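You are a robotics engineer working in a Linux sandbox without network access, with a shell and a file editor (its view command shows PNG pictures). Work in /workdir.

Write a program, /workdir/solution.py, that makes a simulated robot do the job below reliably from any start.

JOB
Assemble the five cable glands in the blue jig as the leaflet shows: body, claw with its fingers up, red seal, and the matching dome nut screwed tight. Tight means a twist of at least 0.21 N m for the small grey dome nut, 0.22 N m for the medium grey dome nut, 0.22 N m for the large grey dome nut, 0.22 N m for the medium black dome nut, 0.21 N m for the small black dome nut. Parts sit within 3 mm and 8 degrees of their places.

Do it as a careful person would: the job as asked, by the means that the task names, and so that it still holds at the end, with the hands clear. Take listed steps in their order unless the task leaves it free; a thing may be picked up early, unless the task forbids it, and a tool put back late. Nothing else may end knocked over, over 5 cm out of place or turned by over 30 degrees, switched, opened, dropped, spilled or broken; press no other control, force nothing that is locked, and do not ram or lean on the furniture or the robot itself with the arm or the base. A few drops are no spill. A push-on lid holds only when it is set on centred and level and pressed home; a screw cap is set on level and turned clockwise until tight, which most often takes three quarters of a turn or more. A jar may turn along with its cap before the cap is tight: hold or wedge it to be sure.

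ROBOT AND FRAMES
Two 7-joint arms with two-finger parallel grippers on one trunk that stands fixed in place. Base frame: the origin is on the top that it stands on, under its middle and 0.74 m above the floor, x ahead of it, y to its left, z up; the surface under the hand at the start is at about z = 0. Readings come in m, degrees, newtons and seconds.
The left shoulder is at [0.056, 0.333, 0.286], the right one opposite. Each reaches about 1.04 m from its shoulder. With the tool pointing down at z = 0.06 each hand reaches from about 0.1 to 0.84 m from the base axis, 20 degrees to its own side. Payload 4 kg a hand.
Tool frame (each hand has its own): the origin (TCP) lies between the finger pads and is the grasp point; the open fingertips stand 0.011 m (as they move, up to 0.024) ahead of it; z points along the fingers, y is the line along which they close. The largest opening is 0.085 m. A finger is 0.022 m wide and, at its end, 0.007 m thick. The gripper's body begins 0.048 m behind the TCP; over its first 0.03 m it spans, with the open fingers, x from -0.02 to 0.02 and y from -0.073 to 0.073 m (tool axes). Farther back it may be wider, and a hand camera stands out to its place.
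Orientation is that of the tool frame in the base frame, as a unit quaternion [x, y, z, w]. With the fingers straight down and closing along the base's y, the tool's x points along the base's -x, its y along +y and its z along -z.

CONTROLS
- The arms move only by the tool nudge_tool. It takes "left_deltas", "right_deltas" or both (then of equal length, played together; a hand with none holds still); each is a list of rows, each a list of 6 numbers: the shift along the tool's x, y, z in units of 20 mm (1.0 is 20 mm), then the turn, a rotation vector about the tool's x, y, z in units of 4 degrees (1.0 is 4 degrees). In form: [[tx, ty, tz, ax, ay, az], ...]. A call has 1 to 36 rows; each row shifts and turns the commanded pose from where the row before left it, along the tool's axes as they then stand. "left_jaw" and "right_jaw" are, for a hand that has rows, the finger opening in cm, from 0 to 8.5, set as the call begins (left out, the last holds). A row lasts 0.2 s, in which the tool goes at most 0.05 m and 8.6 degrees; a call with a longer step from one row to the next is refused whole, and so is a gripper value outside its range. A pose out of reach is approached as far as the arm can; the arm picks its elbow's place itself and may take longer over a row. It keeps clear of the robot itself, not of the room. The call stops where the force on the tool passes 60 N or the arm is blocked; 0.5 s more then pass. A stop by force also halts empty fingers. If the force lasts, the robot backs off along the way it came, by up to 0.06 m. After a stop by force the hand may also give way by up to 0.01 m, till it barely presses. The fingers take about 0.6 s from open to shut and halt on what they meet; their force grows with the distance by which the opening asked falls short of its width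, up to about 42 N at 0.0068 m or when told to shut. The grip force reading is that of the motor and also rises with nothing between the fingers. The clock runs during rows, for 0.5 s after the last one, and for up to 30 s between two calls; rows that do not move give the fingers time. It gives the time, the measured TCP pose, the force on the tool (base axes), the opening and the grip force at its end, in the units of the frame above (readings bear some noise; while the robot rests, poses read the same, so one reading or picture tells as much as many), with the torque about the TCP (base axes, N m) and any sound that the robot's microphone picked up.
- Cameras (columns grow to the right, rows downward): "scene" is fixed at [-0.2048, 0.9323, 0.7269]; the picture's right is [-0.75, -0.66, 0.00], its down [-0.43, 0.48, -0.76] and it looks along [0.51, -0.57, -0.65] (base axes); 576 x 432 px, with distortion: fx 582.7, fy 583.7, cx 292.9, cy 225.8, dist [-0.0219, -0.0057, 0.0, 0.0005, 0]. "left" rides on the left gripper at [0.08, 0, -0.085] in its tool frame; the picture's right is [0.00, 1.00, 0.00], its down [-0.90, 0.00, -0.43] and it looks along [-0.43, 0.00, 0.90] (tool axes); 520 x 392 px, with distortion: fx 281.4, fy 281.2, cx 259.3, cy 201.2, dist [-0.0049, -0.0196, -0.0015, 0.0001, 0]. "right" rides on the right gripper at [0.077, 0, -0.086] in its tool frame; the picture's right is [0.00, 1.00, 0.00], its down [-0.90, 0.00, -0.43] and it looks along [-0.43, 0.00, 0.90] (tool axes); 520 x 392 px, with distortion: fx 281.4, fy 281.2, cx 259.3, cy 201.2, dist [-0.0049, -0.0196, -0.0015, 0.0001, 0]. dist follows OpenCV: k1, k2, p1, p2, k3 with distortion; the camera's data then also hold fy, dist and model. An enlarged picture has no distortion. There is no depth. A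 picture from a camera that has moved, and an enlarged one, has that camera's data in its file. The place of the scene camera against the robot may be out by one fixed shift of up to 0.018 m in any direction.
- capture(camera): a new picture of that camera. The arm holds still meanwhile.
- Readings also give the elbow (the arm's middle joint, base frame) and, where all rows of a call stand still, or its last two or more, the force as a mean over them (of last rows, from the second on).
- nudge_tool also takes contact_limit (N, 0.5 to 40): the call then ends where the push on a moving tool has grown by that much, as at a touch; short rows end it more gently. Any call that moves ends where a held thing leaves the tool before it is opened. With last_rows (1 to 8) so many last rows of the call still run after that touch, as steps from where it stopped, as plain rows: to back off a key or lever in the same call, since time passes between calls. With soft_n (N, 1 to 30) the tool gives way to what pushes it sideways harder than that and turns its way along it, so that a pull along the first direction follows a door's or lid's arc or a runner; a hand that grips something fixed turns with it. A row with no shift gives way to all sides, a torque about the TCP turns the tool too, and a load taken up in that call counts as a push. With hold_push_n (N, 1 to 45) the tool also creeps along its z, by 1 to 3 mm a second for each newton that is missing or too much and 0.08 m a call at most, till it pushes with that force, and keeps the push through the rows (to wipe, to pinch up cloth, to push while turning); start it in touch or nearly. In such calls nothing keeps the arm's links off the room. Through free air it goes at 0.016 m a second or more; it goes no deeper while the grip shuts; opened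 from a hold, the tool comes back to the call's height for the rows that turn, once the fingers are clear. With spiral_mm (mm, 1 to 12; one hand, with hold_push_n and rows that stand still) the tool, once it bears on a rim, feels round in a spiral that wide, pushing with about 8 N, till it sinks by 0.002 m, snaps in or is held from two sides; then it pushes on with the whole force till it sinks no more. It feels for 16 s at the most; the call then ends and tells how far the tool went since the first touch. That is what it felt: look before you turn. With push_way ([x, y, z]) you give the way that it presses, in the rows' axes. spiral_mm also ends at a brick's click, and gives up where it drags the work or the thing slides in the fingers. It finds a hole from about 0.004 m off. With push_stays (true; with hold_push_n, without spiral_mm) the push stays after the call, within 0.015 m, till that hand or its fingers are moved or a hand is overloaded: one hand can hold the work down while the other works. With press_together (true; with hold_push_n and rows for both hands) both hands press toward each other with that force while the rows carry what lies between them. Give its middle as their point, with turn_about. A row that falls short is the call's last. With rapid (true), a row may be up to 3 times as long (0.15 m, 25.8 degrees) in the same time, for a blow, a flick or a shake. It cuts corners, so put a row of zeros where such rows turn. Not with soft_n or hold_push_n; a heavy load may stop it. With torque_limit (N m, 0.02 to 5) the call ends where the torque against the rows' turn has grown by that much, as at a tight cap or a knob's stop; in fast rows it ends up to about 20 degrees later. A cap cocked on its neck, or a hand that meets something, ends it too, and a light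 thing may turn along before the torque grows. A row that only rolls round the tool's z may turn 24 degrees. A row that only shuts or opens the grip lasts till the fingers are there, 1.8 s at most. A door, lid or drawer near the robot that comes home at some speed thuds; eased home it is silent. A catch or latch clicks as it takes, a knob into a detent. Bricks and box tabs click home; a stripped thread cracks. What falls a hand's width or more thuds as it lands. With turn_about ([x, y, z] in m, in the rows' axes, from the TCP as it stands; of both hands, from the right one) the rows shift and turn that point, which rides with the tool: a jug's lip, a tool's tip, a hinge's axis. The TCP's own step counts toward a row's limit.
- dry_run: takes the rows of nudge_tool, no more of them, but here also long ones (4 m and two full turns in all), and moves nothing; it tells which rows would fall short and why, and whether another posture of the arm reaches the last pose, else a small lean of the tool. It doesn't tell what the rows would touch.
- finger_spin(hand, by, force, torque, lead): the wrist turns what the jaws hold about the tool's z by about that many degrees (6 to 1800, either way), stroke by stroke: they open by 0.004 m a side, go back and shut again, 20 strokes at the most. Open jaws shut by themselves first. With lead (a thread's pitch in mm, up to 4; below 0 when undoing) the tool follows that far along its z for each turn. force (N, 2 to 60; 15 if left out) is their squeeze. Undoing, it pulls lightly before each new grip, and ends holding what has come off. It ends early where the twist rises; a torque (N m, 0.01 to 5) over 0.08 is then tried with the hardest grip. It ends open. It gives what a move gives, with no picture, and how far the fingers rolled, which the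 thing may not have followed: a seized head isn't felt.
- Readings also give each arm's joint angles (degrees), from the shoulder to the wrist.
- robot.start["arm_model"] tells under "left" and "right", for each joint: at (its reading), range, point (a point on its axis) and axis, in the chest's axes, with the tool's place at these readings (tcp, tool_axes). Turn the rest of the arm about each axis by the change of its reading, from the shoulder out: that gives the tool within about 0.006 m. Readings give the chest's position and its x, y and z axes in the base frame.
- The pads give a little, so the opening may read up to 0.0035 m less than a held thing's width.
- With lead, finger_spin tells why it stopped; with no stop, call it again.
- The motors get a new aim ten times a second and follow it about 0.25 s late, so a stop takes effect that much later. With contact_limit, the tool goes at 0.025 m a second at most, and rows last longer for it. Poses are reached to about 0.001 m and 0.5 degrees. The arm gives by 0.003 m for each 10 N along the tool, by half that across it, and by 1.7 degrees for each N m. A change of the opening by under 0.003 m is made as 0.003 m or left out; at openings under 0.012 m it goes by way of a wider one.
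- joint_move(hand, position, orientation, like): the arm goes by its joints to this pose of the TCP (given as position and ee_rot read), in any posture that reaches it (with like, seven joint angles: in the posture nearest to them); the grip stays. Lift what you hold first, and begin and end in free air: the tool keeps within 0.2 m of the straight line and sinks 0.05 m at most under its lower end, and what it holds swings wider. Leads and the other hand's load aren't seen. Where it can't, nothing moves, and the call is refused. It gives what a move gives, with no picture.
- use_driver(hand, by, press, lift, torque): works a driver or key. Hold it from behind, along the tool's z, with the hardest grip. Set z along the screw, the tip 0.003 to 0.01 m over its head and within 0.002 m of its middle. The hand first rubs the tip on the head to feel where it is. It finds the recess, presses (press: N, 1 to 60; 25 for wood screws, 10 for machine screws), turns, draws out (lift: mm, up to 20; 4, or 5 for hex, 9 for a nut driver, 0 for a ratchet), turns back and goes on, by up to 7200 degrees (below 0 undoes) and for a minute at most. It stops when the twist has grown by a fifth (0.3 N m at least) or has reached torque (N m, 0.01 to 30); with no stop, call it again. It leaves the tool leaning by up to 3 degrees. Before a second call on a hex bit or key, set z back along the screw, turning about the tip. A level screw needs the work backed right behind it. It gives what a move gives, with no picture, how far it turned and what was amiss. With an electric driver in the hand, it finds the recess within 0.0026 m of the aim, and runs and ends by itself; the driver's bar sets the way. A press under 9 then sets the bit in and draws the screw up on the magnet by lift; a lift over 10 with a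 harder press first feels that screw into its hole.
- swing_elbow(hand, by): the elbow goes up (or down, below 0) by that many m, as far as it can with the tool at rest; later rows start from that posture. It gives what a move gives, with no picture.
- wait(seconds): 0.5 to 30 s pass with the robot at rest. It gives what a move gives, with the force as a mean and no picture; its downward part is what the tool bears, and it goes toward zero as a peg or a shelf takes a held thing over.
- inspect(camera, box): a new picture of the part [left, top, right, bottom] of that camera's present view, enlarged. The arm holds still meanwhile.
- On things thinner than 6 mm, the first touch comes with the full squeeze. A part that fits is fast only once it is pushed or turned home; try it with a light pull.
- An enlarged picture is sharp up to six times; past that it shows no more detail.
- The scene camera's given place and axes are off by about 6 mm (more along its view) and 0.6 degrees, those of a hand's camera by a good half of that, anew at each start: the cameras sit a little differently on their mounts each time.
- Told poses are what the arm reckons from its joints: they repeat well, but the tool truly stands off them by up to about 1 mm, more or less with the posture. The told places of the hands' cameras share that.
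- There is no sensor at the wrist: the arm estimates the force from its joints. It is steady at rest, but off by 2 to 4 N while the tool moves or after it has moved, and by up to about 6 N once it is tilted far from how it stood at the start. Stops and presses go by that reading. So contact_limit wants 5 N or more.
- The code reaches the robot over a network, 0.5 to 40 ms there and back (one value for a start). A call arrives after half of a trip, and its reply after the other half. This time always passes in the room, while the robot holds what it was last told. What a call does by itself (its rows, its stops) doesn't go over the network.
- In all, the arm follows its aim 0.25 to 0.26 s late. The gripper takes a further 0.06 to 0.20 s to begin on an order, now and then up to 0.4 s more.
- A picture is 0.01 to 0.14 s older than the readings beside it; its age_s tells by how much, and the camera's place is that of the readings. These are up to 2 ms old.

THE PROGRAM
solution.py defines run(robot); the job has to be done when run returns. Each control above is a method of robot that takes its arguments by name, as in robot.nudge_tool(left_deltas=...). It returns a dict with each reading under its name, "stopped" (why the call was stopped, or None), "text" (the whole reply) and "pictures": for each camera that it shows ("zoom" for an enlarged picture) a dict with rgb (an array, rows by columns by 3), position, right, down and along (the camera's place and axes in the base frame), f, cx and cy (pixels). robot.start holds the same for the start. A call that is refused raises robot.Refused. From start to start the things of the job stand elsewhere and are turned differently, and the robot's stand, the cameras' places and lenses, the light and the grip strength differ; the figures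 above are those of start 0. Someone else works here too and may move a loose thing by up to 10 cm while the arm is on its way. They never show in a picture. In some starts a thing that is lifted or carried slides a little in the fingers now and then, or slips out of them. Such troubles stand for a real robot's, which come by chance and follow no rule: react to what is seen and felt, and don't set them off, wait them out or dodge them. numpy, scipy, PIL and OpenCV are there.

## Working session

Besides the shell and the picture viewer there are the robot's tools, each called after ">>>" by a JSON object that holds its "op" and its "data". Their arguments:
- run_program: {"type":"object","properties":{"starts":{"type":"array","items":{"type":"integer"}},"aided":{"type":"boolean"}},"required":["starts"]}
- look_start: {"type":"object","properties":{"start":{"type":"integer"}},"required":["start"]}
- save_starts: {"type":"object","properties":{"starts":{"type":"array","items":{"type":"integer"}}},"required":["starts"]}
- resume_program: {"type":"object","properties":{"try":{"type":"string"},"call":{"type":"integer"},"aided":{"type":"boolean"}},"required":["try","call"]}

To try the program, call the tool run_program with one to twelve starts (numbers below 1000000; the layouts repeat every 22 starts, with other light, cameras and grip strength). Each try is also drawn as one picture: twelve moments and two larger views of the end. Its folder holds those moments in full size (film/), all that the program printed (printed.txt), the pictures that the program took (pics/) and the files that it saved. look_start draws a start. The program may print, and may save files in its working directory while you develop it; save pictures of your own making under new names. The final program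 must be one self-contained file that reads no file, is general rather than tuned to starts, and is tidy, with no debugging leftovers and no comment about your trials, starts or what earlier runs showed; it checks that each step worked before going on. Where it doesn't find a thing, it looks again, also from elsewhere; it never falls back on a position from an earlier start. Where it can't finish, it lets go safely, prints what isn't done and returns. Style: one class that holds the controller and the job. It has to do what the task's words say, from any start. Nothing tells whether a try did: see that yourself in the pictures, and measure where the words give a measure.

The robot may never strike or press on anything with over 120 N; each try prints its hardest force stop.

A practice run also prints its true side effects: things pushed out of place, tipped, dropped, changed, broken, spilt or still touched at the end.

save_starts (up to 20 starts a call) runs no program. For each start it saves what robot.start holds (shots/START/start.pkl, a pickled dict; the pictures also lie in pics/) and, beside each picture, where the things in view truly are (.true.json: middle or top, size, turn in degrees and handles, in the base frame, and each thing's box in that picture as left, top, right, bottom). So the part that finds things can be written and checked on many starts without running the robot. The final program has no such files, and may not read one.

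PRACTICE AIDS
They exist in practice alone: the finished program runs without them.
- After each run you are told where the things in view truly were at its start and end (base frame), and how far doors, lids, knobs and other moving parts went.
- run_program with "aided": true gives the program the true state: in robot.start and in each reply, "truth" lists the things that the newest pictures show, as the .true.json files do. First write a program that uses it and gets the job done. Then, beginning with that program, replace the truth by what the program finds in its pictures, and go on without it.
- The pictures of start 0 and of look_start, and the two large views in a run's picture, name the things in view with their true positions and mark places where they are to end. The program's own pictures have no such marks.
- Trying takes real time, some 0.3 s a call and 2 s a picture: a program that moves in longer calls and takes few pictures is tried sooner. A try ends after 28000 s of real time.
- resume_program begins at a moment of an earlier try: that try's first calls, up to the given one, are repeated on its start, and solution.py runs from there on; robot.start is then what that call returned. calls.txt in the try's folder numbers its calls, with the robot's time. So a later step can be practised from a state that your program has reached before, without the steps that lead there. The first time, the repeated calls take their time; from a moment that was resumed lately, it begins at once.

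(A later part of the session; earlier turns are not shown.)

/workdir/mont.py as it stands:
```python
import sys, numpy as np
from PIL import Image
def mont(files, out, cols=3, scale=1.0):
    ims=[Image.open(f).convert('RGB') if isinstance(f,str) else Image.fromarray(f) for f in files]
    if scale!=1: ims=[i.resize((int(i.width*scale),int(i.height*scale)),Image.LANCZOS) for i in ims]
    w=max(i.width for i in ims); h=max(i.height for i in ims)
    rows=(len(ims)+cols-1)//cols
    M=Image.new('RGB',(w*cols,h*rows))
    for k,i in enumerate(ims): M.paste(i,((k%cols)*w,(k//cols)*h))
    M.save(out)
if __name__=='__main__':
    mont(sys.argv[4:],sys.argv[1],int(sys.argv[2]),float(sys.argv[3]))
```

```bash
cd /workdir && ls && cat build.sh && cat src/a_head.py && cat src/b_vis.py
```

```text
base.py
build.sh
cam4.npy
dev.py
e1.py
e2.py
e3.py
e4.py
exp.py
mont.py
pics
runs
scenecams.pkl
shots
solution.py
src
start0
t1.py
t2.py
t3.py
t4.py
t5.py
t6.py
t7.py
t8.py
t9.py
vis.py
#!/bin/sh
cd /workdir; cat src/[a-f]_*.py ${1:-src/z_run.py} > solution.py; python3 -c "import ast;ast.parse(open('solution.py').read())"
"""Assemble five cable glands in their jig with the left arm and its hand camera."""
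from functools import lru_cache, partial
from itertools import product
from types import SimpleNamespace

import cv2
import numpy as np
from scipy.optimize import least_squares
from scipy.spatial.transform import Rotation

UP = np.array([0.0, 0.0, 1.0])

# Part dimensions in m, for the small, medium and large size.
ACROSS_FLATS = (0.033, 0.042, 0.052)
NECK = (0.013, 0.0175, 0.02225)
BORE = (0.0105, 0.015, 0.01975)
RING = (0.010, 0.0145, 0.0195)
HOLE = (0.0055, 0.008, 0.011)
RECESS = (0.00425, 0.00725, 0.01025)
DOME = 0.005
RIM = 0.022
HEIGHT = {"body": 0.030, "claw": 0.018, "seal": 0.016, "nut": 0.025}

# The jig's pockets from the grey end on: size, whether the gland is black, offset along the row.
POCKETS = ((0, False, 0.153), (1, False, 0.0785), (2, False, 0.0), (1, True, -0.0785), (0, True, -0.153))

# The left arm.
SHOULDER = np.array([0.06, 0.33, 0.2857])
UPPER_ARM, FOREARM, HAND = 0.4208, 0.3143, 0.3095
OPEN = 0.085
BOARD_SLOPE = np.radians(60)


# ---------------------------------------------------------------- geometry

def unit(v):
    return v / np.maximum(np.linalg.norm(v, axis=-1, keepdims=True), 1e-12)


def spin(vector):
    """Rotation matrix of a rotation vector in radians."""
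    return cv2.Rodrigues(np.asarray(vector, float))[0]


def yawed(degrees):
    return spin(UP * np.radians(degrees))


def wrap(angle, period=360.0):
    return (angle + period / 2) % period - period / 2


def hex_radius(x, y):
    x, y = np.abs(x), np.abs(y)
    return np.maximum(x, 0.5 * x + 0.8660254 * y)


def shape(kind, size):
    """A thing in its own frame: solids (inner, outer, bottom, top) and edges (radius, height), round and hexagonal."""
    flat, neck, bore, ring = ACROSS_FLATS[size] / 2, NECK[size], BORE[size], RING[size]
    wall, hole = ring - 0.0027, HOLE[size]
    form = SimpleNamespace(tubes=[], hexagons=[], circles=[], loops=[], dome=None)
    if kind == "pocket":
        form.hexagons = [(flat + 0.002, flat + 0.005, 0.004, RIM)]
        form.loops = [(flat + 0.005, RIM), (flat + 0.002, RIM), (flat + 0.0005, RIM - 0.0015)]
    elif kind == "body":
        form.tubes = [(wall, neck, 0, 0.020), (bore, neck, 0.016, 0.030)]
        form.hexagons = [(neck, flat, 0.009, 0.016)]
        form.circles = [(neck, 0.030), (bore, 0.030), (neck, 0.016)]
        form.loops = [(flat, 0.016), (flat, 0.009)]
    elif kind == "claw":
        form.tubes = [(wall, ring, 0, 0.018)]
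        form.circles = [(ring - 0.0003, 0.018), (wall, 0.018), (ring, 0), (wall, 0)]
    elif kind == "seal":
        form.tubes = [(0, wall - 0.001, 0, 0.012), (0, ring, 0.012, 0.016)]
        form.circles = [(ring - 0.0002, 0.016), (RECESS[size], 0.016), (wall - 0.001, 0)]
    else:
        form.tubes = [(neck, flat - 0.0005, 0.013, 0.020), (hole, flat - 0.003, 0.0225, 0.025)]
        form.hexagons = [(neck, flat, 0, 0.013)]
        form.circles = [(hole + 0.0003, 0.025), (hole, 0.0225)]
        form.loops = [(flat, 0.013), (flat, 0)]
        form.dome = (flat - 0.0003 - DOME, 0.025 - DOME)
    return form


def inside(form, points, slack=3e-4):
    x, y, z = points[..., 0], points[..., 1], points[..., 2]
    r = np.hypot(x, y)
    hit = np.zeros(r.shape, bool)
    for solids, extent in ((form.tubes, r), (form.hexagons, hex_radius(x, y))):
        for inner, outer, low, high in solids:
            hit |= (extent > inner + slack) & (extent < outer - slack) & (z > low + slack) & (z < high - slack)
    if form.dome:
        radius, height = form.dome
        hit |= np.hypot(r - radius, z - height) < DOME - slack
    return hit


def line(start, end, step):
    count = max(2, int(np.linalg.norm(end - start) / step))
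    points = start + (end - start) * ((np.arange(count) + 0.5) / count)[:, None]
    return points, np.tile(unit(end - start), (count, 1))


def circle(radius, z, step):
    a = np.linspace(0, 2 * np.pi, max(12, int(2 * np.pi * radius / step)), endpoint=False)
    return (np.c_[radius * np.cos(a), radius * np.sin(a), np.full(len(a), z)],
            np.c_[-np.sin(a), np.cos(a), np.zeros(len(a))])


def hex_corners(flat, z):
    a = np.radians(np.arange(30, 391, 60))
    return np.c_[np.cos(a), np.sin(a), 0 * a] * flat / 0.8660254 + z * UP


def joined(curves):
    return tuple(np.vstack(column) for column in zip(*curves))


def edges_of(form, eye, step):
    """All edges and silhouettes of a form seen from eye, hidden ones too, each as points and tangents."""
    curves = [circle(radius, z, step) for radius, z in form.circles]
    for flat, z in form.loops:
        corners = hex_corners(flat, z)
        curves.append(joined(line(corners[i], corners[i + 1], step) for i in range(6)))
    if form.dome:
        rim, along = circle(*form.dome, step * form.dome[0] / (form.dome[0] + DOME))
        outward, sight = unit(rim * [1, 1, 0]), unit(eye - rim)
        rise = np.arctan2(-(sight * outward).sum(1), sight[:, 2])[:, None]
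        far = (rise[:, 0] > -0.15) & (rise[:, 0] < 1.6)
        curves.append(((rim + DOME * (np.cos(rise) * outward + np.sin(rise) * UP))[far], along[far]))
    distance, bearing = np.hypot(*eye[:2]), np.arctan2(eye[1], eye[0])
    if distance > max(0.05, 0.3 * abs(eye[2])):
        for _, flat, low, high in form.hexagons:
            curves.append(joined(line(a, b, step) for a, b in zip(hex_corners(flat, low)[:6], hex_corners(flat, high))))
        for _, radius, low, high in form.tubes[:1 if form.dome else None]:
            sides = [radius * np.array([np.cos(a), np.sin(a), 0])
                     for a in bearing + np.arccos(radius / distance) * np.array([1, -1])]
            curves.append(joined(line(side + low * UP, side + high * UP, step) for side in sides))
    return curves


def covered(form, points, eye):
    rays = points[:, None] + unit(eye - points)[:, None] * np.arange(0.0008, 0.05, 0.0014)[:, None]
    return inside(form, rays).any(1)


def contour(kind, size, eye, step=0.001):
    """Points and tangents of the edges of a thing that show from eye, in the thing's own frame."""
    form = shape(kind, size)
    points, tangents = joined(edges_of(form, eye, step))
    seen = ~covered(form, points, eye)
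    return points[seen], tangents[seen]


# ---------------------------------------------------------------- pictures

def edge_field(rgb, valid=None):
    """Edge direction as a doubled angle, scaled to at most 1 for a plain edge; also the edge strength."""
    smooth = cv2.GaussianBlur(np.sqrt(rgb + 6), (0, 0), 0.8)
    dx, dy = cv2.Sobel(smooth, -1, 1, 0) / 8, cv2.Sobel(smooth, -1, 0, 1) / 8
    xx, yy, xy = (dx * dx).mean(2), (dy * dy).mean(2), (dx * dy).mean(2)
    floor = 5 * np.quantile((xx + yy)[valid], 0.4) + 0.07 ** 2
    return (np.dstack([xx - yy, 2 * xy]) / (xx + yy + floor)[..., None]).astype(np.float32), np.dstack([xx, yy, xy])


def make_camera(picture, error):
    """The camera of a picture, corrected by error: a shift and a turn in the camera's own axes."""
    axes = unit(np.array([picture["right"], picture["down"], picture["along"]], float))
    return SimpleNamespace(
        eye=np.array(picture["position"], float) + axes.T @ error[:3], axes=spin(error[3:]) @ axes,
        focus=np.array([picture["f"], picture.get("fy", picture["f"])]),
        centre=np.array([picture["cx"], picture["cy"]]), bend=picture.get("dist", [0, 0])[:2])


def make_view(picture, error=np.zeros(6)):
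    view = make_camera(picture, error)
    view.picture, view.rgb = picture, np.asarray(picture["rgb"], np.float32)
    view.edges, view.tensor = edge_field(view.rgb)
    return view


def project(view, points):
    local = (points - view.eye) @ view.axes.T
    flat = local[..., :2] / np.maximum(local[..., 2:], 1e-3)
    r2 = np.minimum((flat ** 2).sum(-1, keepdims=True), 2.0)
    return flat * (1 + view.bend[0] * r2 + view.bend[1] * r2 ** 2) * view.focus + view.centre


def in_picture(view, pixels, border=2):
    return ((pixels >= border) & (pixels <= np.array(view.rgb.shape[1::-1]) - 1 - border)).all(-1)


def on_plane(view, pixels, z):
    rays = np.c_[(np.atleast_2d(pixels) - view.centre) / view.focus, np.ones(len(np.atleast_2d(pixels)))] @ view.axes
    return view.eye + rays * (z - view.eye[2]) / np.minimum(rays[:, 2:], -0.2)


def sample(image, pixels):
    pixels = pixels.astype(np.float32)
    grid = pixels.reshape(-1, pixels.shape[-2], 2)
    return cv2.remap(image, grid, None, cv2.INTER_LINEAR).reshape(pixels.shape[:-1] + image.shape[2:])


def edge_normals(view, points, tangents):
    pixels = project(view, points)
    along = unit(project(view, points + 1e-4 * tangents) - pixels)
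    return pixels, np.stack([along[..., 1], -along[..., 0]], -1)


def edge_response(view, pixels, normals):
    """How plainly an edge with the given normals shows at the pixels, from -1 to 1."""
    field = sample(view.edges, pixels)
    nx, ny = normals[..., 0], normals[..., 1]
    return field[..., 0] * (nx * nx - ny * ny) + field[..., 1] * 2 * nx * ny


def nearest_edges(view, pixels, normals, reach):
    """Offset along the normals to the strongest edge within reach pixels, and how plain that edge is."""
    steps = np.linspace(-reach, reach, 13)
    tensor = sample(view.tensor, pixels[:, None] + normals[:, None] * steps[:, None])
    nx, ny = normals[:, :1], normals[:, 1:]
    strength = np.sqrt(np.maximum(tensor[..., 0] * nx * nx + tensor[..., 1] * ny * ny + 2 * tensor[..., 2] * nx * ny, 0))
    peak = strength.argmax(1)
    rows, k = np.arange(len(peak)), np.clip(peak, 1, 11)
    before, at, after = strength[rows, k - 1], strength[rows, k], strength[rows, k + 1]
    offset = steps[k] + (steps[1] - steps[0]) * np.clip((after - before) / (4 * at - 2 * before - 2 * after + 1e-9), -1, 1)
    plain = edge_response(view, pixels + normals * offset[:, None], normals)
    return offset, np.maximum(plain, 0) * (k == peak)


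def shift(direction, reach):
    return np.r_[np.asarray(direction, float) * reach, 0, 0, 0]


def swing(axis, degrees):
    return np.r_[0, 0, 0, np.asarray(axis, float) * np.radians(degrees)]


def fit(view, outline, centre, turn, freedoms, hidden=None):
    """Moves a model within the freedoms (shifts and swings about its centre) until its edges lie on the picture's.

    outline(eye) gives the model's edges in its own frame; hidden(points) tells which of them something covers.
    Returns the centre, the rotation and the mean edge response.
    """
    freedoms = np.array(freedoms)
    count = {1: 41, 2: 21, 3: 13, 4: 9}.get(len(freedoms), 7)
    grid = np.array(list(product(np.linspace(-1, 1, count), repeat=len(freedoms))), np.float32)
    scale, polishes = 1.0, 0
    while True:
        points, tangents = outline(turn.T @ (view.eye - centre))
        points, tangents = points @ turn.T, tangents @ turn.T
        pixels, normals = edge_normals(view, centre + points, tangents)
        shown = in_picture(view, pixels) & ~(hidden(centre + points) if hidden else np.False_)
        if shown.sum() < 20:
            return centre, turn, 0.0
        points, pixels, normals = points[shown], pixels[shown], normals[shown]
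        if polishes == 3:
            return centre, turn, float(edge_response(view, pixels, normals).mean())
        moved = centre + points + 1e-2 * (freedoms[:, None, :3] + np.cross(freedoms[:, None, 3:], points))
        slope = ((project(view, moved) - pixels) * normals).sum(-1) * 1e2
        spacing = np.sqrt((slope ** 2).mean(1)).max() * scale * 2 / (count - 1)
        if spacing > 0.5:
            offsets = grid @ (slope * scale).astype(np.float32)
            reach = int(np.abs(offsets).max()) + 2
            along = normals[:, None] * np.arange(-reach, reach + 1)[:, None]
            profile = cv2.GaussianBlur(edge_response(view, pixels[:, None] + along, normals[:, None]),
                                       (int(spacing) * 2 + 3, 1), 0.35 * spacing + 0.3)
            step = scale * grid[profile[np.arange(len(pixels)), np.rint(offsets).astype(int) + reach].sum(1).argmax()]
            scale *= 2.6 / (count - 1)
        else:
            offset, weight = nearest_edges(view, pixels, normals, 3.0)
            weighted = slope * weight / (1 + offset ** 2)
            step = np.linalg.solve(weighted @ slope.T + 10 * np.eye(len(slope)), weighted @ offset)
            polishes += 1
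        move = step @ freedoms
        centre, turn = centre + move[:3], spin(move[3:]) @ turn
```

```bash
cd /workdir && cat src/c_find.py && cat src/d_arm.py
```

```text
# ---------------------------------------------------------------- finding parts

def flatten(view, low, high, z, pitch):
    """The picture as seen from straight above on the plane at height z; rows run along x, columns along y."""
    x, y = np.meshgrid(np.arange(low[0], high[0], pitch), np.arange(low[1], high[1], pitch), indexing="ij")
    points = np.dstack([x, y, np.full(x.shape, z)])
    pixels = project(view, points)
    shrink = pitch * view.focus[0] / np.linalg.norm(view.eye - points.mean((0, 1)))
    rgb = cv2.GaussianBlur(view.rgb, (0, 0), 0.4 * shrink) if shrink > 1.3 else view.rgb
    return sample(rgb, pixels), in_picture(view, pixels), points


def footprint(view, z):
    height, width = view.rgb.shape[:2]
    corners = on_plane(view, np.array([[0, 0], [width, 0], [0, height], [width, height]], float), z)[:, :2]
    return corners.min(0), corners.max(0)


@lru_cache(maxsize=None)
def stock_contour(kind, size, bearing, slant):
    a, b = np.radians(bearing), np.radians(slant)
    return contour(kind, size, 0.3 * np.array([np.cos(a) * np.sin(b), np.sin(a) * np.sin(b), np.cos(b)]), 0.002)


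def quick_contour(kind, size, centre, turn, eye):
    """Contour in the base frame for a part at centre with rotation turn, from a stock of viewing angles."""
    local = turn.T @ (eye - centre)
    bearing = np.degrees(np.arctan2(local[1], local[0]))
    slant = 5 * round(np.degrees(np.arctan2(np.hypot(*local[:2]), local[2])) / 5)
    rest = wrap(bearing, 60) if kind in ("body", "nut") else 0
    points, tangents = stock_contour(kind, size, 10 * round(rest / 10), slant)
    turn = turn @ yawed(bearing - rest)
    return centre + points @ turn.T, tangents @ turn.T


def top_circles(kind, size):
    return {"body": (NECK[size], BORE[size]), "claw": (RING[size], RING[size] - 0.003),
            "seal": (RING[size],), "nut": (HOLE[size],)}[kind]


def circle_candidates(view):
    """Yields kind, size and foot point wherever the top circles of an upright part seem to show."""
    z, pitch = 0.02, 0.0007
    low, high = footprint(view, z)
    rgb, valid, points = flatten(view, low, high, z, pitch)
    field = edge_field(rgb, valid)[0] * cv2.erode(valid.astype(np.uint8), np.ones((5, 5)))[..., None]
    row, column = np.mgrid[-36:37, -36:37]
    distance, angle = np.hypot(row, column) * pitch, np.arctan2(row, column)
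    for kind, size in product(HEIGHT, range(3)):
        scale = (view.eye[2] - z) / (view.eye[2] - HEIGHT[kind])
        weight = sum(np.exp(-((distance - r * scale) / 0.0005) ** 2) for r in top_circles(kind, size))
        weight /= weight.sum()
        score = sum(cv2.filter2D(field[..., i], -1, (weight * wave(2 * angle)).astype(np.float32),
                                 borderType=cv2.BORDER_CONSTANT) for i, wave in enumerate((np.cos, np.sin)))
        peaks = np.argwhere((score > 0.42) & (score == cv2.dilate(score, np.ones((9, 9)))))
        for i, j in sorted(peaks, key=lambda at: -score[tuple(at)])[:12]:
            top = view.eye + (points[i, j] - view.eye) / scale
            yield kind, size, top * [1, 1, 0]


def top_colour(view, kind, size, centre, turn):
    flat = ACROSS_FLATS[size] / 2
    radius = {"body": (NECK[size] + BORE[size]) / 2, "claw": RING[size] - 0.0015,
              "seal": RING[size] - 0.003, "nut": (HOLE[size] + flat - DOME) / 2}[kind]
    rim = centre + circle(radius, HEIGHT[kind], 0.001)[0] @ turn.T
    return np.quantile(sample(view.rgb, project(view, rim)), 0.65, axis=0)


def hue_of(rgb, table):
    """Red and blue share of colours, taken against the grey of the table."""
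    r, g, b = np.moveaxis((rgb + 4) / (table + 4), -1, 0)
    return np.log(r / g), np.log(b / r)


def table_colour(view, centre):
    around = np.vstack([circle(r, 0, 0.004)[0] for r in (0.04, 0.05, 0.06, 0.07)]) + centre * [1, 1, 0]
    pixels = project(view, around)
    colours = sample(view.rgb, pixels)[in_picture(view, pixels)]
    plain = colours.max(1) < 1.45 * colours.min(1) + 4
    return np.median(colours[plain] if plain.sum() > 20 else view.rgb.reshape(-1, 3), axis=0)


def find_parts(view):
    """Upright parts on the table that the picture shows."""
    shifts = np.array([(x, y, 0) for x in (-7e-4, 0, 7e-4) for y in (-7e-4, 0, 7e-4)])[:, None]
    found = []
    for kind, size, centre in circle_candidates(view):
        table = table_colour(view, centre)
        colour = top_colour(view, kind, size, centre, np.eye(3))
        red, blue = hue_of(colour, table)
        if (red > 0.5) != (kind == "seal") or blue > 0.6:
            continue
        best = (-1,)
        for yaw in range(0, 60 if kind in ("body", "nut") else 1, 5):
            points, tangents = quick_contour(kind, size, centre, yawed(yaw), view.eye)
            pixels, normals = edge_normals(view, points + shifts, tangents)
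            scores = edge_response(view, pixels, normals).mean(1)
            best = max(best, (scores.max(), yaw, int(scores.argmax()), len(points)))
        score, yaw, shift, count = best
        if score > 0.4:
            found.append(SimpleNamespace(kind=kind, size=size, centre=centre + shifts[shift, 0], yaw=yaw, score=score,
                                         evidence=(score - 0.35) * count ** 0.5, shade=np.log(colour.mean() / table.mean()), red=red, blue=blue))
    kept = []
    for part in sorted(found, key=lambda p: -p.evidence):
        if all(np.linalg.norm(part.centre - other.centre) > 0.8 * (girth(part) + girth(other)) for other in kept):
            kept.append(part)
    return kept


def girth(part):
    return ACROSS_FLATS[part.size] / 2 if part.kind in ("body", "nut") else RING[part.size]


def find_plate(view):
    """Middle of the pocket row and rotation of the jig (x away from its labels), or None."""
    pitch = 0.002
    low, high = footprint(view, 0.008)
    rgb, valid, points = flatten(view, np.maximum(low, view.eye[:2] - 0.5), np.minimum(high, view.eye[:2] + 0.5), 0.008, pitch)
    table = np.median(rgb[valid], axis=0)
    blue = cv2.morphologyEx(((hue_of(rgb, table)[1] > 0.55) & valid).astype(np.uint8), cv2.MORPH_CLOSE, np.ones((3, 3)))
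    count, labels = cv2.connectedComponents(blue)
    for label in np.argsort(-np.bincount(labels.ravel())[1:])[:4] + 1:
        spots = points[labels == label][:, :2]
        if len(spots) * pitch ** 2 < 0.018:
            break
        corners = cv2.boxPoints(cv2.minAreaRect(spots.astype(np.float32)))
        across, along = sorted((corners[1] - corners[0], corners[2] - corners[1]), key=np.linalg.norm)
        if 0.07 < np.linalg.norm(across) < 0.11 and 0.35 < np.linalg.norm(along) < 0.45:
            centre, turn = np.r_[corners.mean(0), 0], spin(UP * np.arctan2(across[1], across[0]))
            local = (points - centre) @ turn
            strip = (abs(local[..., 1]) < 0.18) & (abs(abs(local[..., 0]) - 0.033) < 0.005)
            if rgb[strip & (local[..., 0] > 0)][:, 0].mean() > rgb[strip & (local[..., 0] < 0)][:, 0].mean():
                turn = turn @ yawed(180)
            return SimpleNamespace(centre=centre + 0.004 * turn[:, 0], turn=turn)
    return None


# ---------------------------------------------------------------- the arm

def facing(yaw, lean=0.0):
    """Tool orientation: fingers down, camera side toward yaw, fingers leaning toward that side by lean."""
    return yawed(yaw) @ np.diag([1.0, -1.0, -1.0]) @ spin([0, np.radians(lean), 0])


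def bearing_of(point):
    return np.degrees(np.arctan2(point[..., 1] - SHOULDER[1], point[..., 0] - SHOULDER[0]))


def fingertip(opening):
    """How far the fingertips stand ahead of the TCP at an opening."""
    return np.sqrt(0.0575 ** 2 - (0.037 - (OPEN - opening) / 2) ** 2) - 0.033


def joints_for(positions, turns):
    """Elbow-up joint angles for tool poses, and a cost that grows toward the arm's limits (infinite beyond)."""
    wrist = positions - HAND * turns[:, :, 2] - SHOULDER
    span, out = np.linalg.norm(wrist, axis=1), np.hypot(wrist[:, 0], wrist[:, 1])
    bend = np.pi - np.arccos(np.clip((UPPER_ARM ** 2 + FOREARM ** 2 - span ** 2) / (2 * UPPER_ARM * FOREARM), -1, 1))
    pitch = np.arctan2(out, wrist[:, 2]) - np.arctan2(FOREARM * np.sin(bend), UPPER_ARM + FOREARM * np.cos(bend))
    heading = np.arctan2(wrist[:, 1], wrist[:, 0])
    local = Rotation.from_euler("ZY", np.c_[heading, pitch + bend]).as_matrix().transpose(0, 2, 1) @ turns
    joints = np.degrees(np.c_[-heading, pitch, 0 * pitch, bend, np.arctan2(local[:, 1, 2], local[:, 0, 2]),
                              np.arccos(np.clip(local[:, 2, 2], -1, 1)), np.arctan2(-local[:, 2, 1], local[:, 2, 0])])
    spare = np.c_[160 - abs(joints[:, 0]), joints[:, 1] + 30, (143.8 - joints[:, 3]) * 5, joints[:, 3] - 20,
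                  115 - abs(joints[:, 4]), (joints[:, 5] - 6) * 2, 112 - joints[:, 5], 166 - abs(joints[:, 6])]
    cost = (np.maximum(1 - spare / 20, 0) ** 2).sum(1)
    return joints, np.where((spare.min(1) > 0) & (out > 0.08), cost, np.inf)


def pose_for(joints):
    shoulder = Rotation.from_euler("ZYZ", joints[:, :3] * [-1, 1, 1], degrees=True)
    elbow = shoulder * Rotation.from_euler("Y", joints[:, 3:4], degrees=True)
    tool = elbow * Rotation.from_euler("ZYZ", joints[:, 4:] - [0, 0, 180], degrees=True)
    return SHOULDER + UPPER_ARM * shoulder.apply(UP) + FOREARM * elbow.apply(UP) + HAND * tool.apply(UP), tool.as_matrix()


def hand_hull(opening):
    """Spheres (x, y, z, radius) in the tool frame that outline the fingers, the palm, the camera and the wrist."""
    tip, half = fingertip(opening), opening / 2
    hull = [(x, side * (half + out), tip - back, 0) for side in (1, -1) for x in np.linspace(-0.011, 0.011, 5)
            for back, out in ((0, 0), (0, 0.0075), (0.011, 0), (0.011, 0.008), (0.016, 0.0135), (0.026, 0.0195))]
    hull += [(x, side * y, z, 0.008) for side in (1, -1) for x in (-0.01, 0.01)
             for y, z in ((half + 0.018, tip - 0.039), (half + 0.025, tip - 0.051), (0.06, -0.06), (0.066, -0.078))]
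    hull += [(0, y, -0.068, 0.021) for y in (-0.03, 0, 0.03)]
    hull += [(0, 0, z, 0.046) for z in (-0.11, -0.15, -0.25, -0.31)]
    hull += [(0.082, 0, -0.1, 0.03), (0.05, 0, -0.11, 0.03), (0, 0, -0.195, 0.075)]
    return np.array(hull)


def box_gap(points, low, high):
    """Distance from points to a box, negative inside."""
    beyond = np.maximum(low - points, points - high)
    return np.linalg.norm(np.maximum(beyond, 0), axis=-1) + np.minimum(beyond.max(-1), 0)


def column_gap(points, centre, radius, top):
    beyond = np.stack([np.linalg.norm(points[..., :2] - centre[:2], axis=-1) - radius, points[..., 2] - top], -1)
    return np.linalg.norm(np.maximum(beyond, 0), axis=-1) + np.minimum(beyond.max(-1), 0)


def robot_gap(points):
    """Distance from points to the arm's own base and to the post between the arms."""
    pole = np.stack([points[..., 0] + 0.35 * np.maximum(points[..., 2] - 0.1, 0), points[..., 1]], -1)
    return np.minimum.reduce([
        column_gap(points, SHOULDER, 0.05, 0.33), np.linalg.norm(points - SHOULDER, axis=-1) - 0.075,
        column_gap(points, np.zeros(2), 0.055, 0.1), np.linalg.norm(pole, axis=-1) - 0.025,
        box_gap(points, np.array([-0.125, -0.032, -1]), np.array([0.073, 0.032, 0.106]))])


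def between(start, end, step=0.03, degrees=7.0):
    """Poses from start (not included) to end on a straight line, in rows that the arm accepts."""
    twist = Rotation.from_matrix(start[1].T @ end[1]).as_rotvec()
    count = int(max(np.linalg.norm(end[0] - start[0]) / step, np.degrees(np.linalg.norm(twist)) / degrees) + 0.999)
    return [(start[0] + (end[0] - start[0]) * share, start[1] @ spin(twist * share))
            for share in np.arange(1, count + 1) / max(count, 1)]
```

```bash
cd /workdir && cat src/e_job.py && cat exp.py && cat dev.py
```

```text
# ---------------------------------------------------------------- the job

class GlandAssembler:
    def __init__(self, robot):
        self.robot = robot
        self.state = robot.wait(seconds=0.5)
        self.aim = self.pose()
        self.opening = self.state["left_grip_width"]
        self.camera_error = np.zeros(6)
        self.lens = make_view(robot.capture(camera="left")["pictures"]["left"])
        self.camera_place = self.aim[1].T @ (self.lens.eye - self.aim[0])
        self.camera_sight = self.aim[1].T @ self.lens.axes[2]
        self.jig = None
        self.pockets, self.parts, self.boards, self.clutter = [], [], [], []
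        self.held = None

    # ---- moving

    def pose(self):
        return np.array(self.state["left_position"]), Rotation.from_quat(self.state["left_ee_rot"]).as_matrix()

    def follow(self, poses, opening=None, **options):
        """Takes the tool through the poses. Returns why it stopped short, or None."""
        poses = poses or [self.aim]
        if opening is not None:
            self.opening = opening
            options["left_jaw"] = float(np.clip(opening, 0, OPEN)) * 100
        for first in range(0, len(poses), 36):
            path = [self.aim] + poses[first:first + 36]
            rows = [np.r_[a[1].T @ (b[0] - a[0]) / 0.02, Rotation.from_matrix(a[1].T @ b[1]).as_rotvec(degrees=True) / 4]
                    for a, b in zip(path, path[1:])]
            self.state = self.robot.nudge_tool(left_deltas=np.round(rows, 6).tolist(), **options)
            trouble = self.state["stopped"] or next((key for key in self.state if "out of reach" in key), None)
            if trouble:
                self.aim = self.reached(path)
                return trouble
            self.aim = path[-1]
        return None

    def reached(self, path):
        """The commanded pose after a stop: the point of the path nearest to the tool, else the tool's own pose."""
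        position, turn = self.pose()
        fine = path[:1] + [pose for a, b in zip(path, path[1:]) for pose in between(a, b, 0.0003, 0.5)]
        miss = [np.linalg.norm(p - position) + 0.05 * np.linalg.norm(r - turn) for p, r in fine]
        return fine[int(np.argmin(miss))] if min(miss) < 0.002 else (position, turn)

    def move(self, position, turn=None, step=0.03, **options):
        return self.follow(between(self.aim, (position, self.aim[1] if turn is None else turn), step), **options)

    def grip(self, opening):
        return self.follow([], opening)

    def clearance(self, positions, turns, hull, skip=()):
        """The least distance between the hull, at each of the poses, and everything known to stand about."""
        points = positions[:, None] + np.einsum("nij,kj->nki", turns, hull[:, :3])
        gaps = np.minimum(self.fixture_gap(points), points[..., 2] + 0.003)
        columns = [(part.centre, girth(part) * (1.1 if part.kind in ("body", "nut") else 1), HEIGHT[part.kind])
                   for part in self.parts if not any(part is other for other in skip)]
        columns += [(pocket.centre, ACROSS_FLATS[pocket.size] * 0.55 + 0.005, RIM) for pocket in self.pockets
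                    if not any(pocket is other for other in skip)]
        low, high = points.min((0, 1)) - 0.12, points.max((0, 1)) + 0.12
        for centre, radius, top in columns + self.clutter:
            if (centre[:2] > low[:2]).all() and (centre[:2] < high[:2]).all() and top > low[2]:
                gaps = np.minimum(gaps, column_gap(points, centre, radius, top))
        return (gaps - hull[:, 3]).min(1)

    def fixture_gap(self, points):
        gaps = robot_gap(points)
        if self.jig:
            local = (points - self.jig.centre) @ self.jig.turn
            gaps = np.minimum(gaps, box_gap(local, np.array([-0.047, -0.205, -1]), np.array([0.037, 0.205, 0.005])))
            for low, high in self.boards:
                face = (low[0] - local[..., 0]) * np.sin(BOARD_SLOPE) + local[..., 2] * np.cos(BOARD_SLOPE)
                gaps = np.minimum(gaps, np.maximum(face, box_gap(local, low, high)))
        return gaps

    def fly(self, position, turn):
        """Takes the empty hand through free air to a pose, over a higher way where the direct one is not clear."""
        hull = hand_hull(max(self.opening, self.state["left_grip_width"]))
        share = np.linspace(0, 1, 25)[:, None]
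        for rise in (0, 0.03, 0.06, 0.1, 0.15, 0.22):
            level = min(self.aim[0][2], position[2]) + rise
            stops = np.array([self.aim[0], position])
            stops[:, 2] = np.maximum(stops[:, 2], level)
            joints = joints_for(stops, np.array([self.aim[1], turn]))[0]
            start = joints[0] if rise else np.array(self.state["left_joint angles"])
            ends = self.clearance(stops, np.array([self.aim[1], turn]), hull).min()
            if self.clearance(*pose_for(start + (joints[1] - start) * share), hull).min() > min(0.015, ends - 0.004):
                break
        if rise:
            self.move(stops[0], step=0.04)
        self.state = self.robot.joint_move(hand="left", position=stops[1].tolist(), like=joints[1].tolist(),
                                           orientation=Rotation.from_matrix(turn).as_quat().tolist())
        self.aim = self.pose() if self.state["stopped"] else (stops[1], turn)
        return self.state["stopped"] or (self.move(position, step=0.04) if stops[1, 2] > position[2] else None)

    # ---- looking

    def picture(self, point=None, half_width=0.05):
        """A picture of the hand camera: the whole view, or enlarged around a point."""
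        if point is None:
            return make_view(self.robot.capture(camera="left")["pictures"]["left"], self.camera_error)
        position, turn = self.pose()
        self.lens.eye = position + turn @ self.camera_place
        right = turn[:, 1]
        self.lens.axes = np.array([right, np.cross(turn @ self.camera_sight, right), turn @ self.camera_sight])
        full = np.array(self.lens.rgb.shape[1::-1]) / 2
        depth = max((point - self.lens.eye) @ self.lens.axes[2], 0.05)
        half = full * np.clip(self.lens.focus[0] * half_width / depth / full[0], 1 / 6, 1)
        middle = np.clip(project(self.lens, point), half, 2 * full - half)
        box = np.rint(np.r_[middle - half, middle + half]).astype(int).tolist()
        return make_view(self.robot.inspect(camera="left", box=box)["pictures"]["zoom"], self.camera_error)

    def face(self, point, distance, yaw=None, slant=10.0):
        """Points the camera at a point from about above, with a free line of sight. Returns whether it could."""
        yaws, leans = np.array(list(product(np.arange(0, 360, 15), (-20, -10, 0, 10, 20)))).T
        turns = np.array([facing(a, b) for a, b in zip(yaws, leans)])
        sights = turns @ self.camera_sight
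        positions = point - distance * sights - turns @ self.camera_place
        joints, cost = joints_for(positions, turns)
        cost += (np.degrees(np.arccos(-sights[:, 2])) - slant) ** 2 / 200
        cost += np.abs(joints - self.state["left_joint angles"]).max(1) / 100
        cost += abs(joints[:, 6]) / 200 if yaw is None else abs(wrap(yaws - yaw)) / 15
        cost[self.clearance(positions, turns, hand_hull(OPEN)) < 0.025] = np.inf
        rays = point - sights[:, None] * np.linspace(0.04, distance, 12)[:, None]
        cost += 100 * np.maximum(0.03 - self.fixture_gap(rays).min(1), 0)
        for i in np.argsort(cost)[:4]:
            try:
                if np.isfinite(cost[i]) and not self.fly(positions[i], turns[i]):
                    return True
            except self.robot.Refused:
                continue
        return False

    def park_right_arm(self):
        self.state = self.robot.joint_move(hand="right", position=[0.37, -0.33, 0.35], like=[0, 0, 0, 95, 0, 85, 90],
                                           orientation=Rotation.from_matrix(facing(90)).as_quat().tolist())

    def find_jig(self):
        for x, y in ((0.28, 0.4), (0.28, 0.2), (0.28, 0.6), (0.42, 0.4), (0.15, 0.65), (0.3, 0.0)):
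            if self.face(np.array([x, y, 0]), 0.5, yaw=0):
                self.jig = find_plate(self.picture())
                if self.jig:
                    self.pockets = [SimpleNamespace(size=size, black=black, stack=[], turn=self.jig.turn @ yawed(30),
                                                    centre=self.jig.centre + self.jig.turn[:, 1] * offset)
                                    for size, black, offset in POCKETS]
                    return True
        return False

    def sight_pockets(self, indices, reach):
        """Camera data, pocket index, pixel of the rim's middle and rotation for each pocket that shows well."""
        sightings = []
        for i in indices:
            pocket = self.pockets[i]
            view = self.picture(pocket.centre + RIM * UP, 0.06 + reach)
            ray = unit(view.eye - pocket.centre - RIM * UP)
            outline = partial(contour, "pocket", pocket.size)
            centre, turn, _ = fit(view, outline, pocket.centre, pocket.turn,
                                  [shift((1, 0, 0), reach), shift((0, 1, 0), reach), shift(ray, 0.008)])
            centre, turn, score = fit(view, outline, centre, turn, [
                shift((1, 0, 0), 0.001), shift((0, 1, 0), 0.001), shift(ray, 0.004), swing(UP, 2)])
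            self.note("pocket", i, score, centre)
            if score > 0.4:
                sightings.append((view.picture, i, project(view, centre + RIM * UP)))
        return sightings

    def calibrate(self):
        """Finds the pockets, and how the camera truly sits on the hand, from views at several turns of the wrist."""
        sightings = self.sight_pockets((0, 2, 4), 0.015)
        self.adjust(sightings)
        for middle, offset in ((1, -100), (1, 0), (3, 0), (3, 100), (2, 100)):
            point = self.pockets[middle].centre + RIM * UP
            if self.face(point, 0.2, yaw=bearing_of(point) + offset, slant=20):
                sightings += self.sight_pockets((middle - 1, middle, middle + 1), 0.012)
                miss = self.adjust(sightings)
        return miss

    def adjust(self, sightings):
        """Fits the camera's error and the pockets' places to the sightings. Returns the median miss in m."""
        offsets = np.array([offset for _, _, offset in POCKETS])[:, None]

        def misses(x):
            centres = np.c_[x[6:16].reshape(5, 2), np.full(5, RIM)]
            row = centres[:, :2] - x[16:18] - offsets * [-np.sin(x[18]), np.cos(x[18])]
            seen = []
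            for picture, i, pixel in sightings:
                camera = make_camera(picture, x[:6])
                span = np.linalg.norm(centres[i] - camera.eye)
                seen.append((project(camera, centres[i]) - pixel) / camera.focus * 0.2 / 0.0004 * min(span / 0.2, 1))
            return np.r_[np.concatenate(seen), x[:3] / 0.006, x[3:6] / 0.012, row.ravel() / 0.001]

        start = np.r_[self.camera_error, np.concatenate([pocket.centre[:2] for pocket in self.pockets]),
                      self.jig.centre[:2], np.arctan2(self.jig.turn[1, 0], self.jig.turn[0, 0])]
        x = least_squares(misses, least_squares(misses, start, x_scale=1e-3, loss="soft_l1").x, x_scale=1e-3, loss="cauchy").x
        self.camera_error = x[:6]
        self.jig.centre, self.jig.turn = np.r_[x[16:18], 0], spin(UP * x[18])
        for pocket, place in zip(self.pockets, x[6:16].reshape(5, 2)):
            pocket.centre, pocket.turn = np.r_[place, 0], self.jig.turn @ yawed(30)
        self.note("adjust", x[:3] * 1000, np.degrees(x[3:6]), x[16:18], np.degrees(x[18]), misses(x)[:-16] * 0.4)
        return np.median(np.abs(misses(x)[:-16])) * 0.0004

    def note(self, *items):
        print("%.0f" % self.state["t"], *[np.round(i, 4 if np.abs(i).max() < 1 else 2).tolist() if isinstance(i, (float, np.ndarray, np.floating)) else i for i in items])


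def run(robot):
    import pickle
    g = GlandAssembler(robot)
    g.park_right_arm()
    print(g.find_jig(), g.jig)
    print('miss', g.calibrate())
    pickle.dump((g.camera_error, g.pockets, g.jig), open('cal.pkl','wb'))
    J=g.jig.centre
    parts=[]
    for d in ((0.13,0.2),(0.13,-0.02),(0.13,-0.24),(-0.1,0.15)):
        p=J+np.r_[d,0]; g.face(p,0.4); parts+=[q for q in find_parts(g.picture(p,0.18)) if q.kind=='nut' and q.score>0.5]
    out=[]
    for q in parts:
        if any(np.linalg.norm(q.centre-o[2])<0.02 for o in out) or q.centre[0]>0.48: continue
        for off,sl in ((0,40),(90,10)):
            if g.face(q.centre+0.012*UP,0.19,yaw=bearing_of(q.centre)+off,slant=sl):
                out.append((g.picture(q.centre+0.012*UP,0.055).picture,q,q.centre))
    pickle.dump(out,open('nuts.pkl','wb'))
    print('\n'*1900, len(out))
import glob, json, re, os, sys
import numpy as np
from PIL import Image
for f in sorted(glob.glob('/workdir/src/[a-f]_*.py')): exec(compile(open(f).read(), f, 'exec'))
def loadpic(f):
    p=json.load(open(f.replace('.png','.json'))); p['rgb']=np.array(Image.open(f).convert('RGB')); return p
def truth(s):
    out=[]
    for f in glob.glob(f'/workdir/shots/{s%22}/pics/*.true.json'):
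        for t in json.load(open(f))['things']:
            n=t['name']
            if not any(k in n for k in ('gland body','claw','seal','dome nut')): continue
            kind='body' if 'body' in n else 'claw' if 'claw' in n else 'seal' if 'seal' in n else 'nut'
            c=np.array(t['centre'][:2])
            if any(np.linalg.norm(c-o.xy)<0.005 for o in out): continue
            out.append(SimpleNamespace(kind=kind,size=['small','medium','large'].index(n.split()[0]),black='black' in n,xy=c,yaw=t['yaw']))
    return out
def overlay(view, pts, s=2, gain=1.0):
    im=cv2.resize(np.clip(view.rgb*gain,0,255).astype('u1'),None,fx=s,fy=s,interpolation=cv2.INTER_CUBIC)
    cols=[(0,255,0),(255,255,0),(0,255,255),(255,0,255),(255,128,0)]
    for i,C in enumerate(pts):
        for u in (project(view,C)+0.5)*s-0.5:
            if np.all(np.abs(u)<5000): cv2.circle(im,(int(round(u[0])),int(round(u[1]))),1,cols[i%5],-1)
    return im
def model_points(view,kind,size,c,turn,step=0.001):
    return c+contour(kind,size,turn.T@(view.eye-c),step)[0]@turn.T
from mont import mont
```

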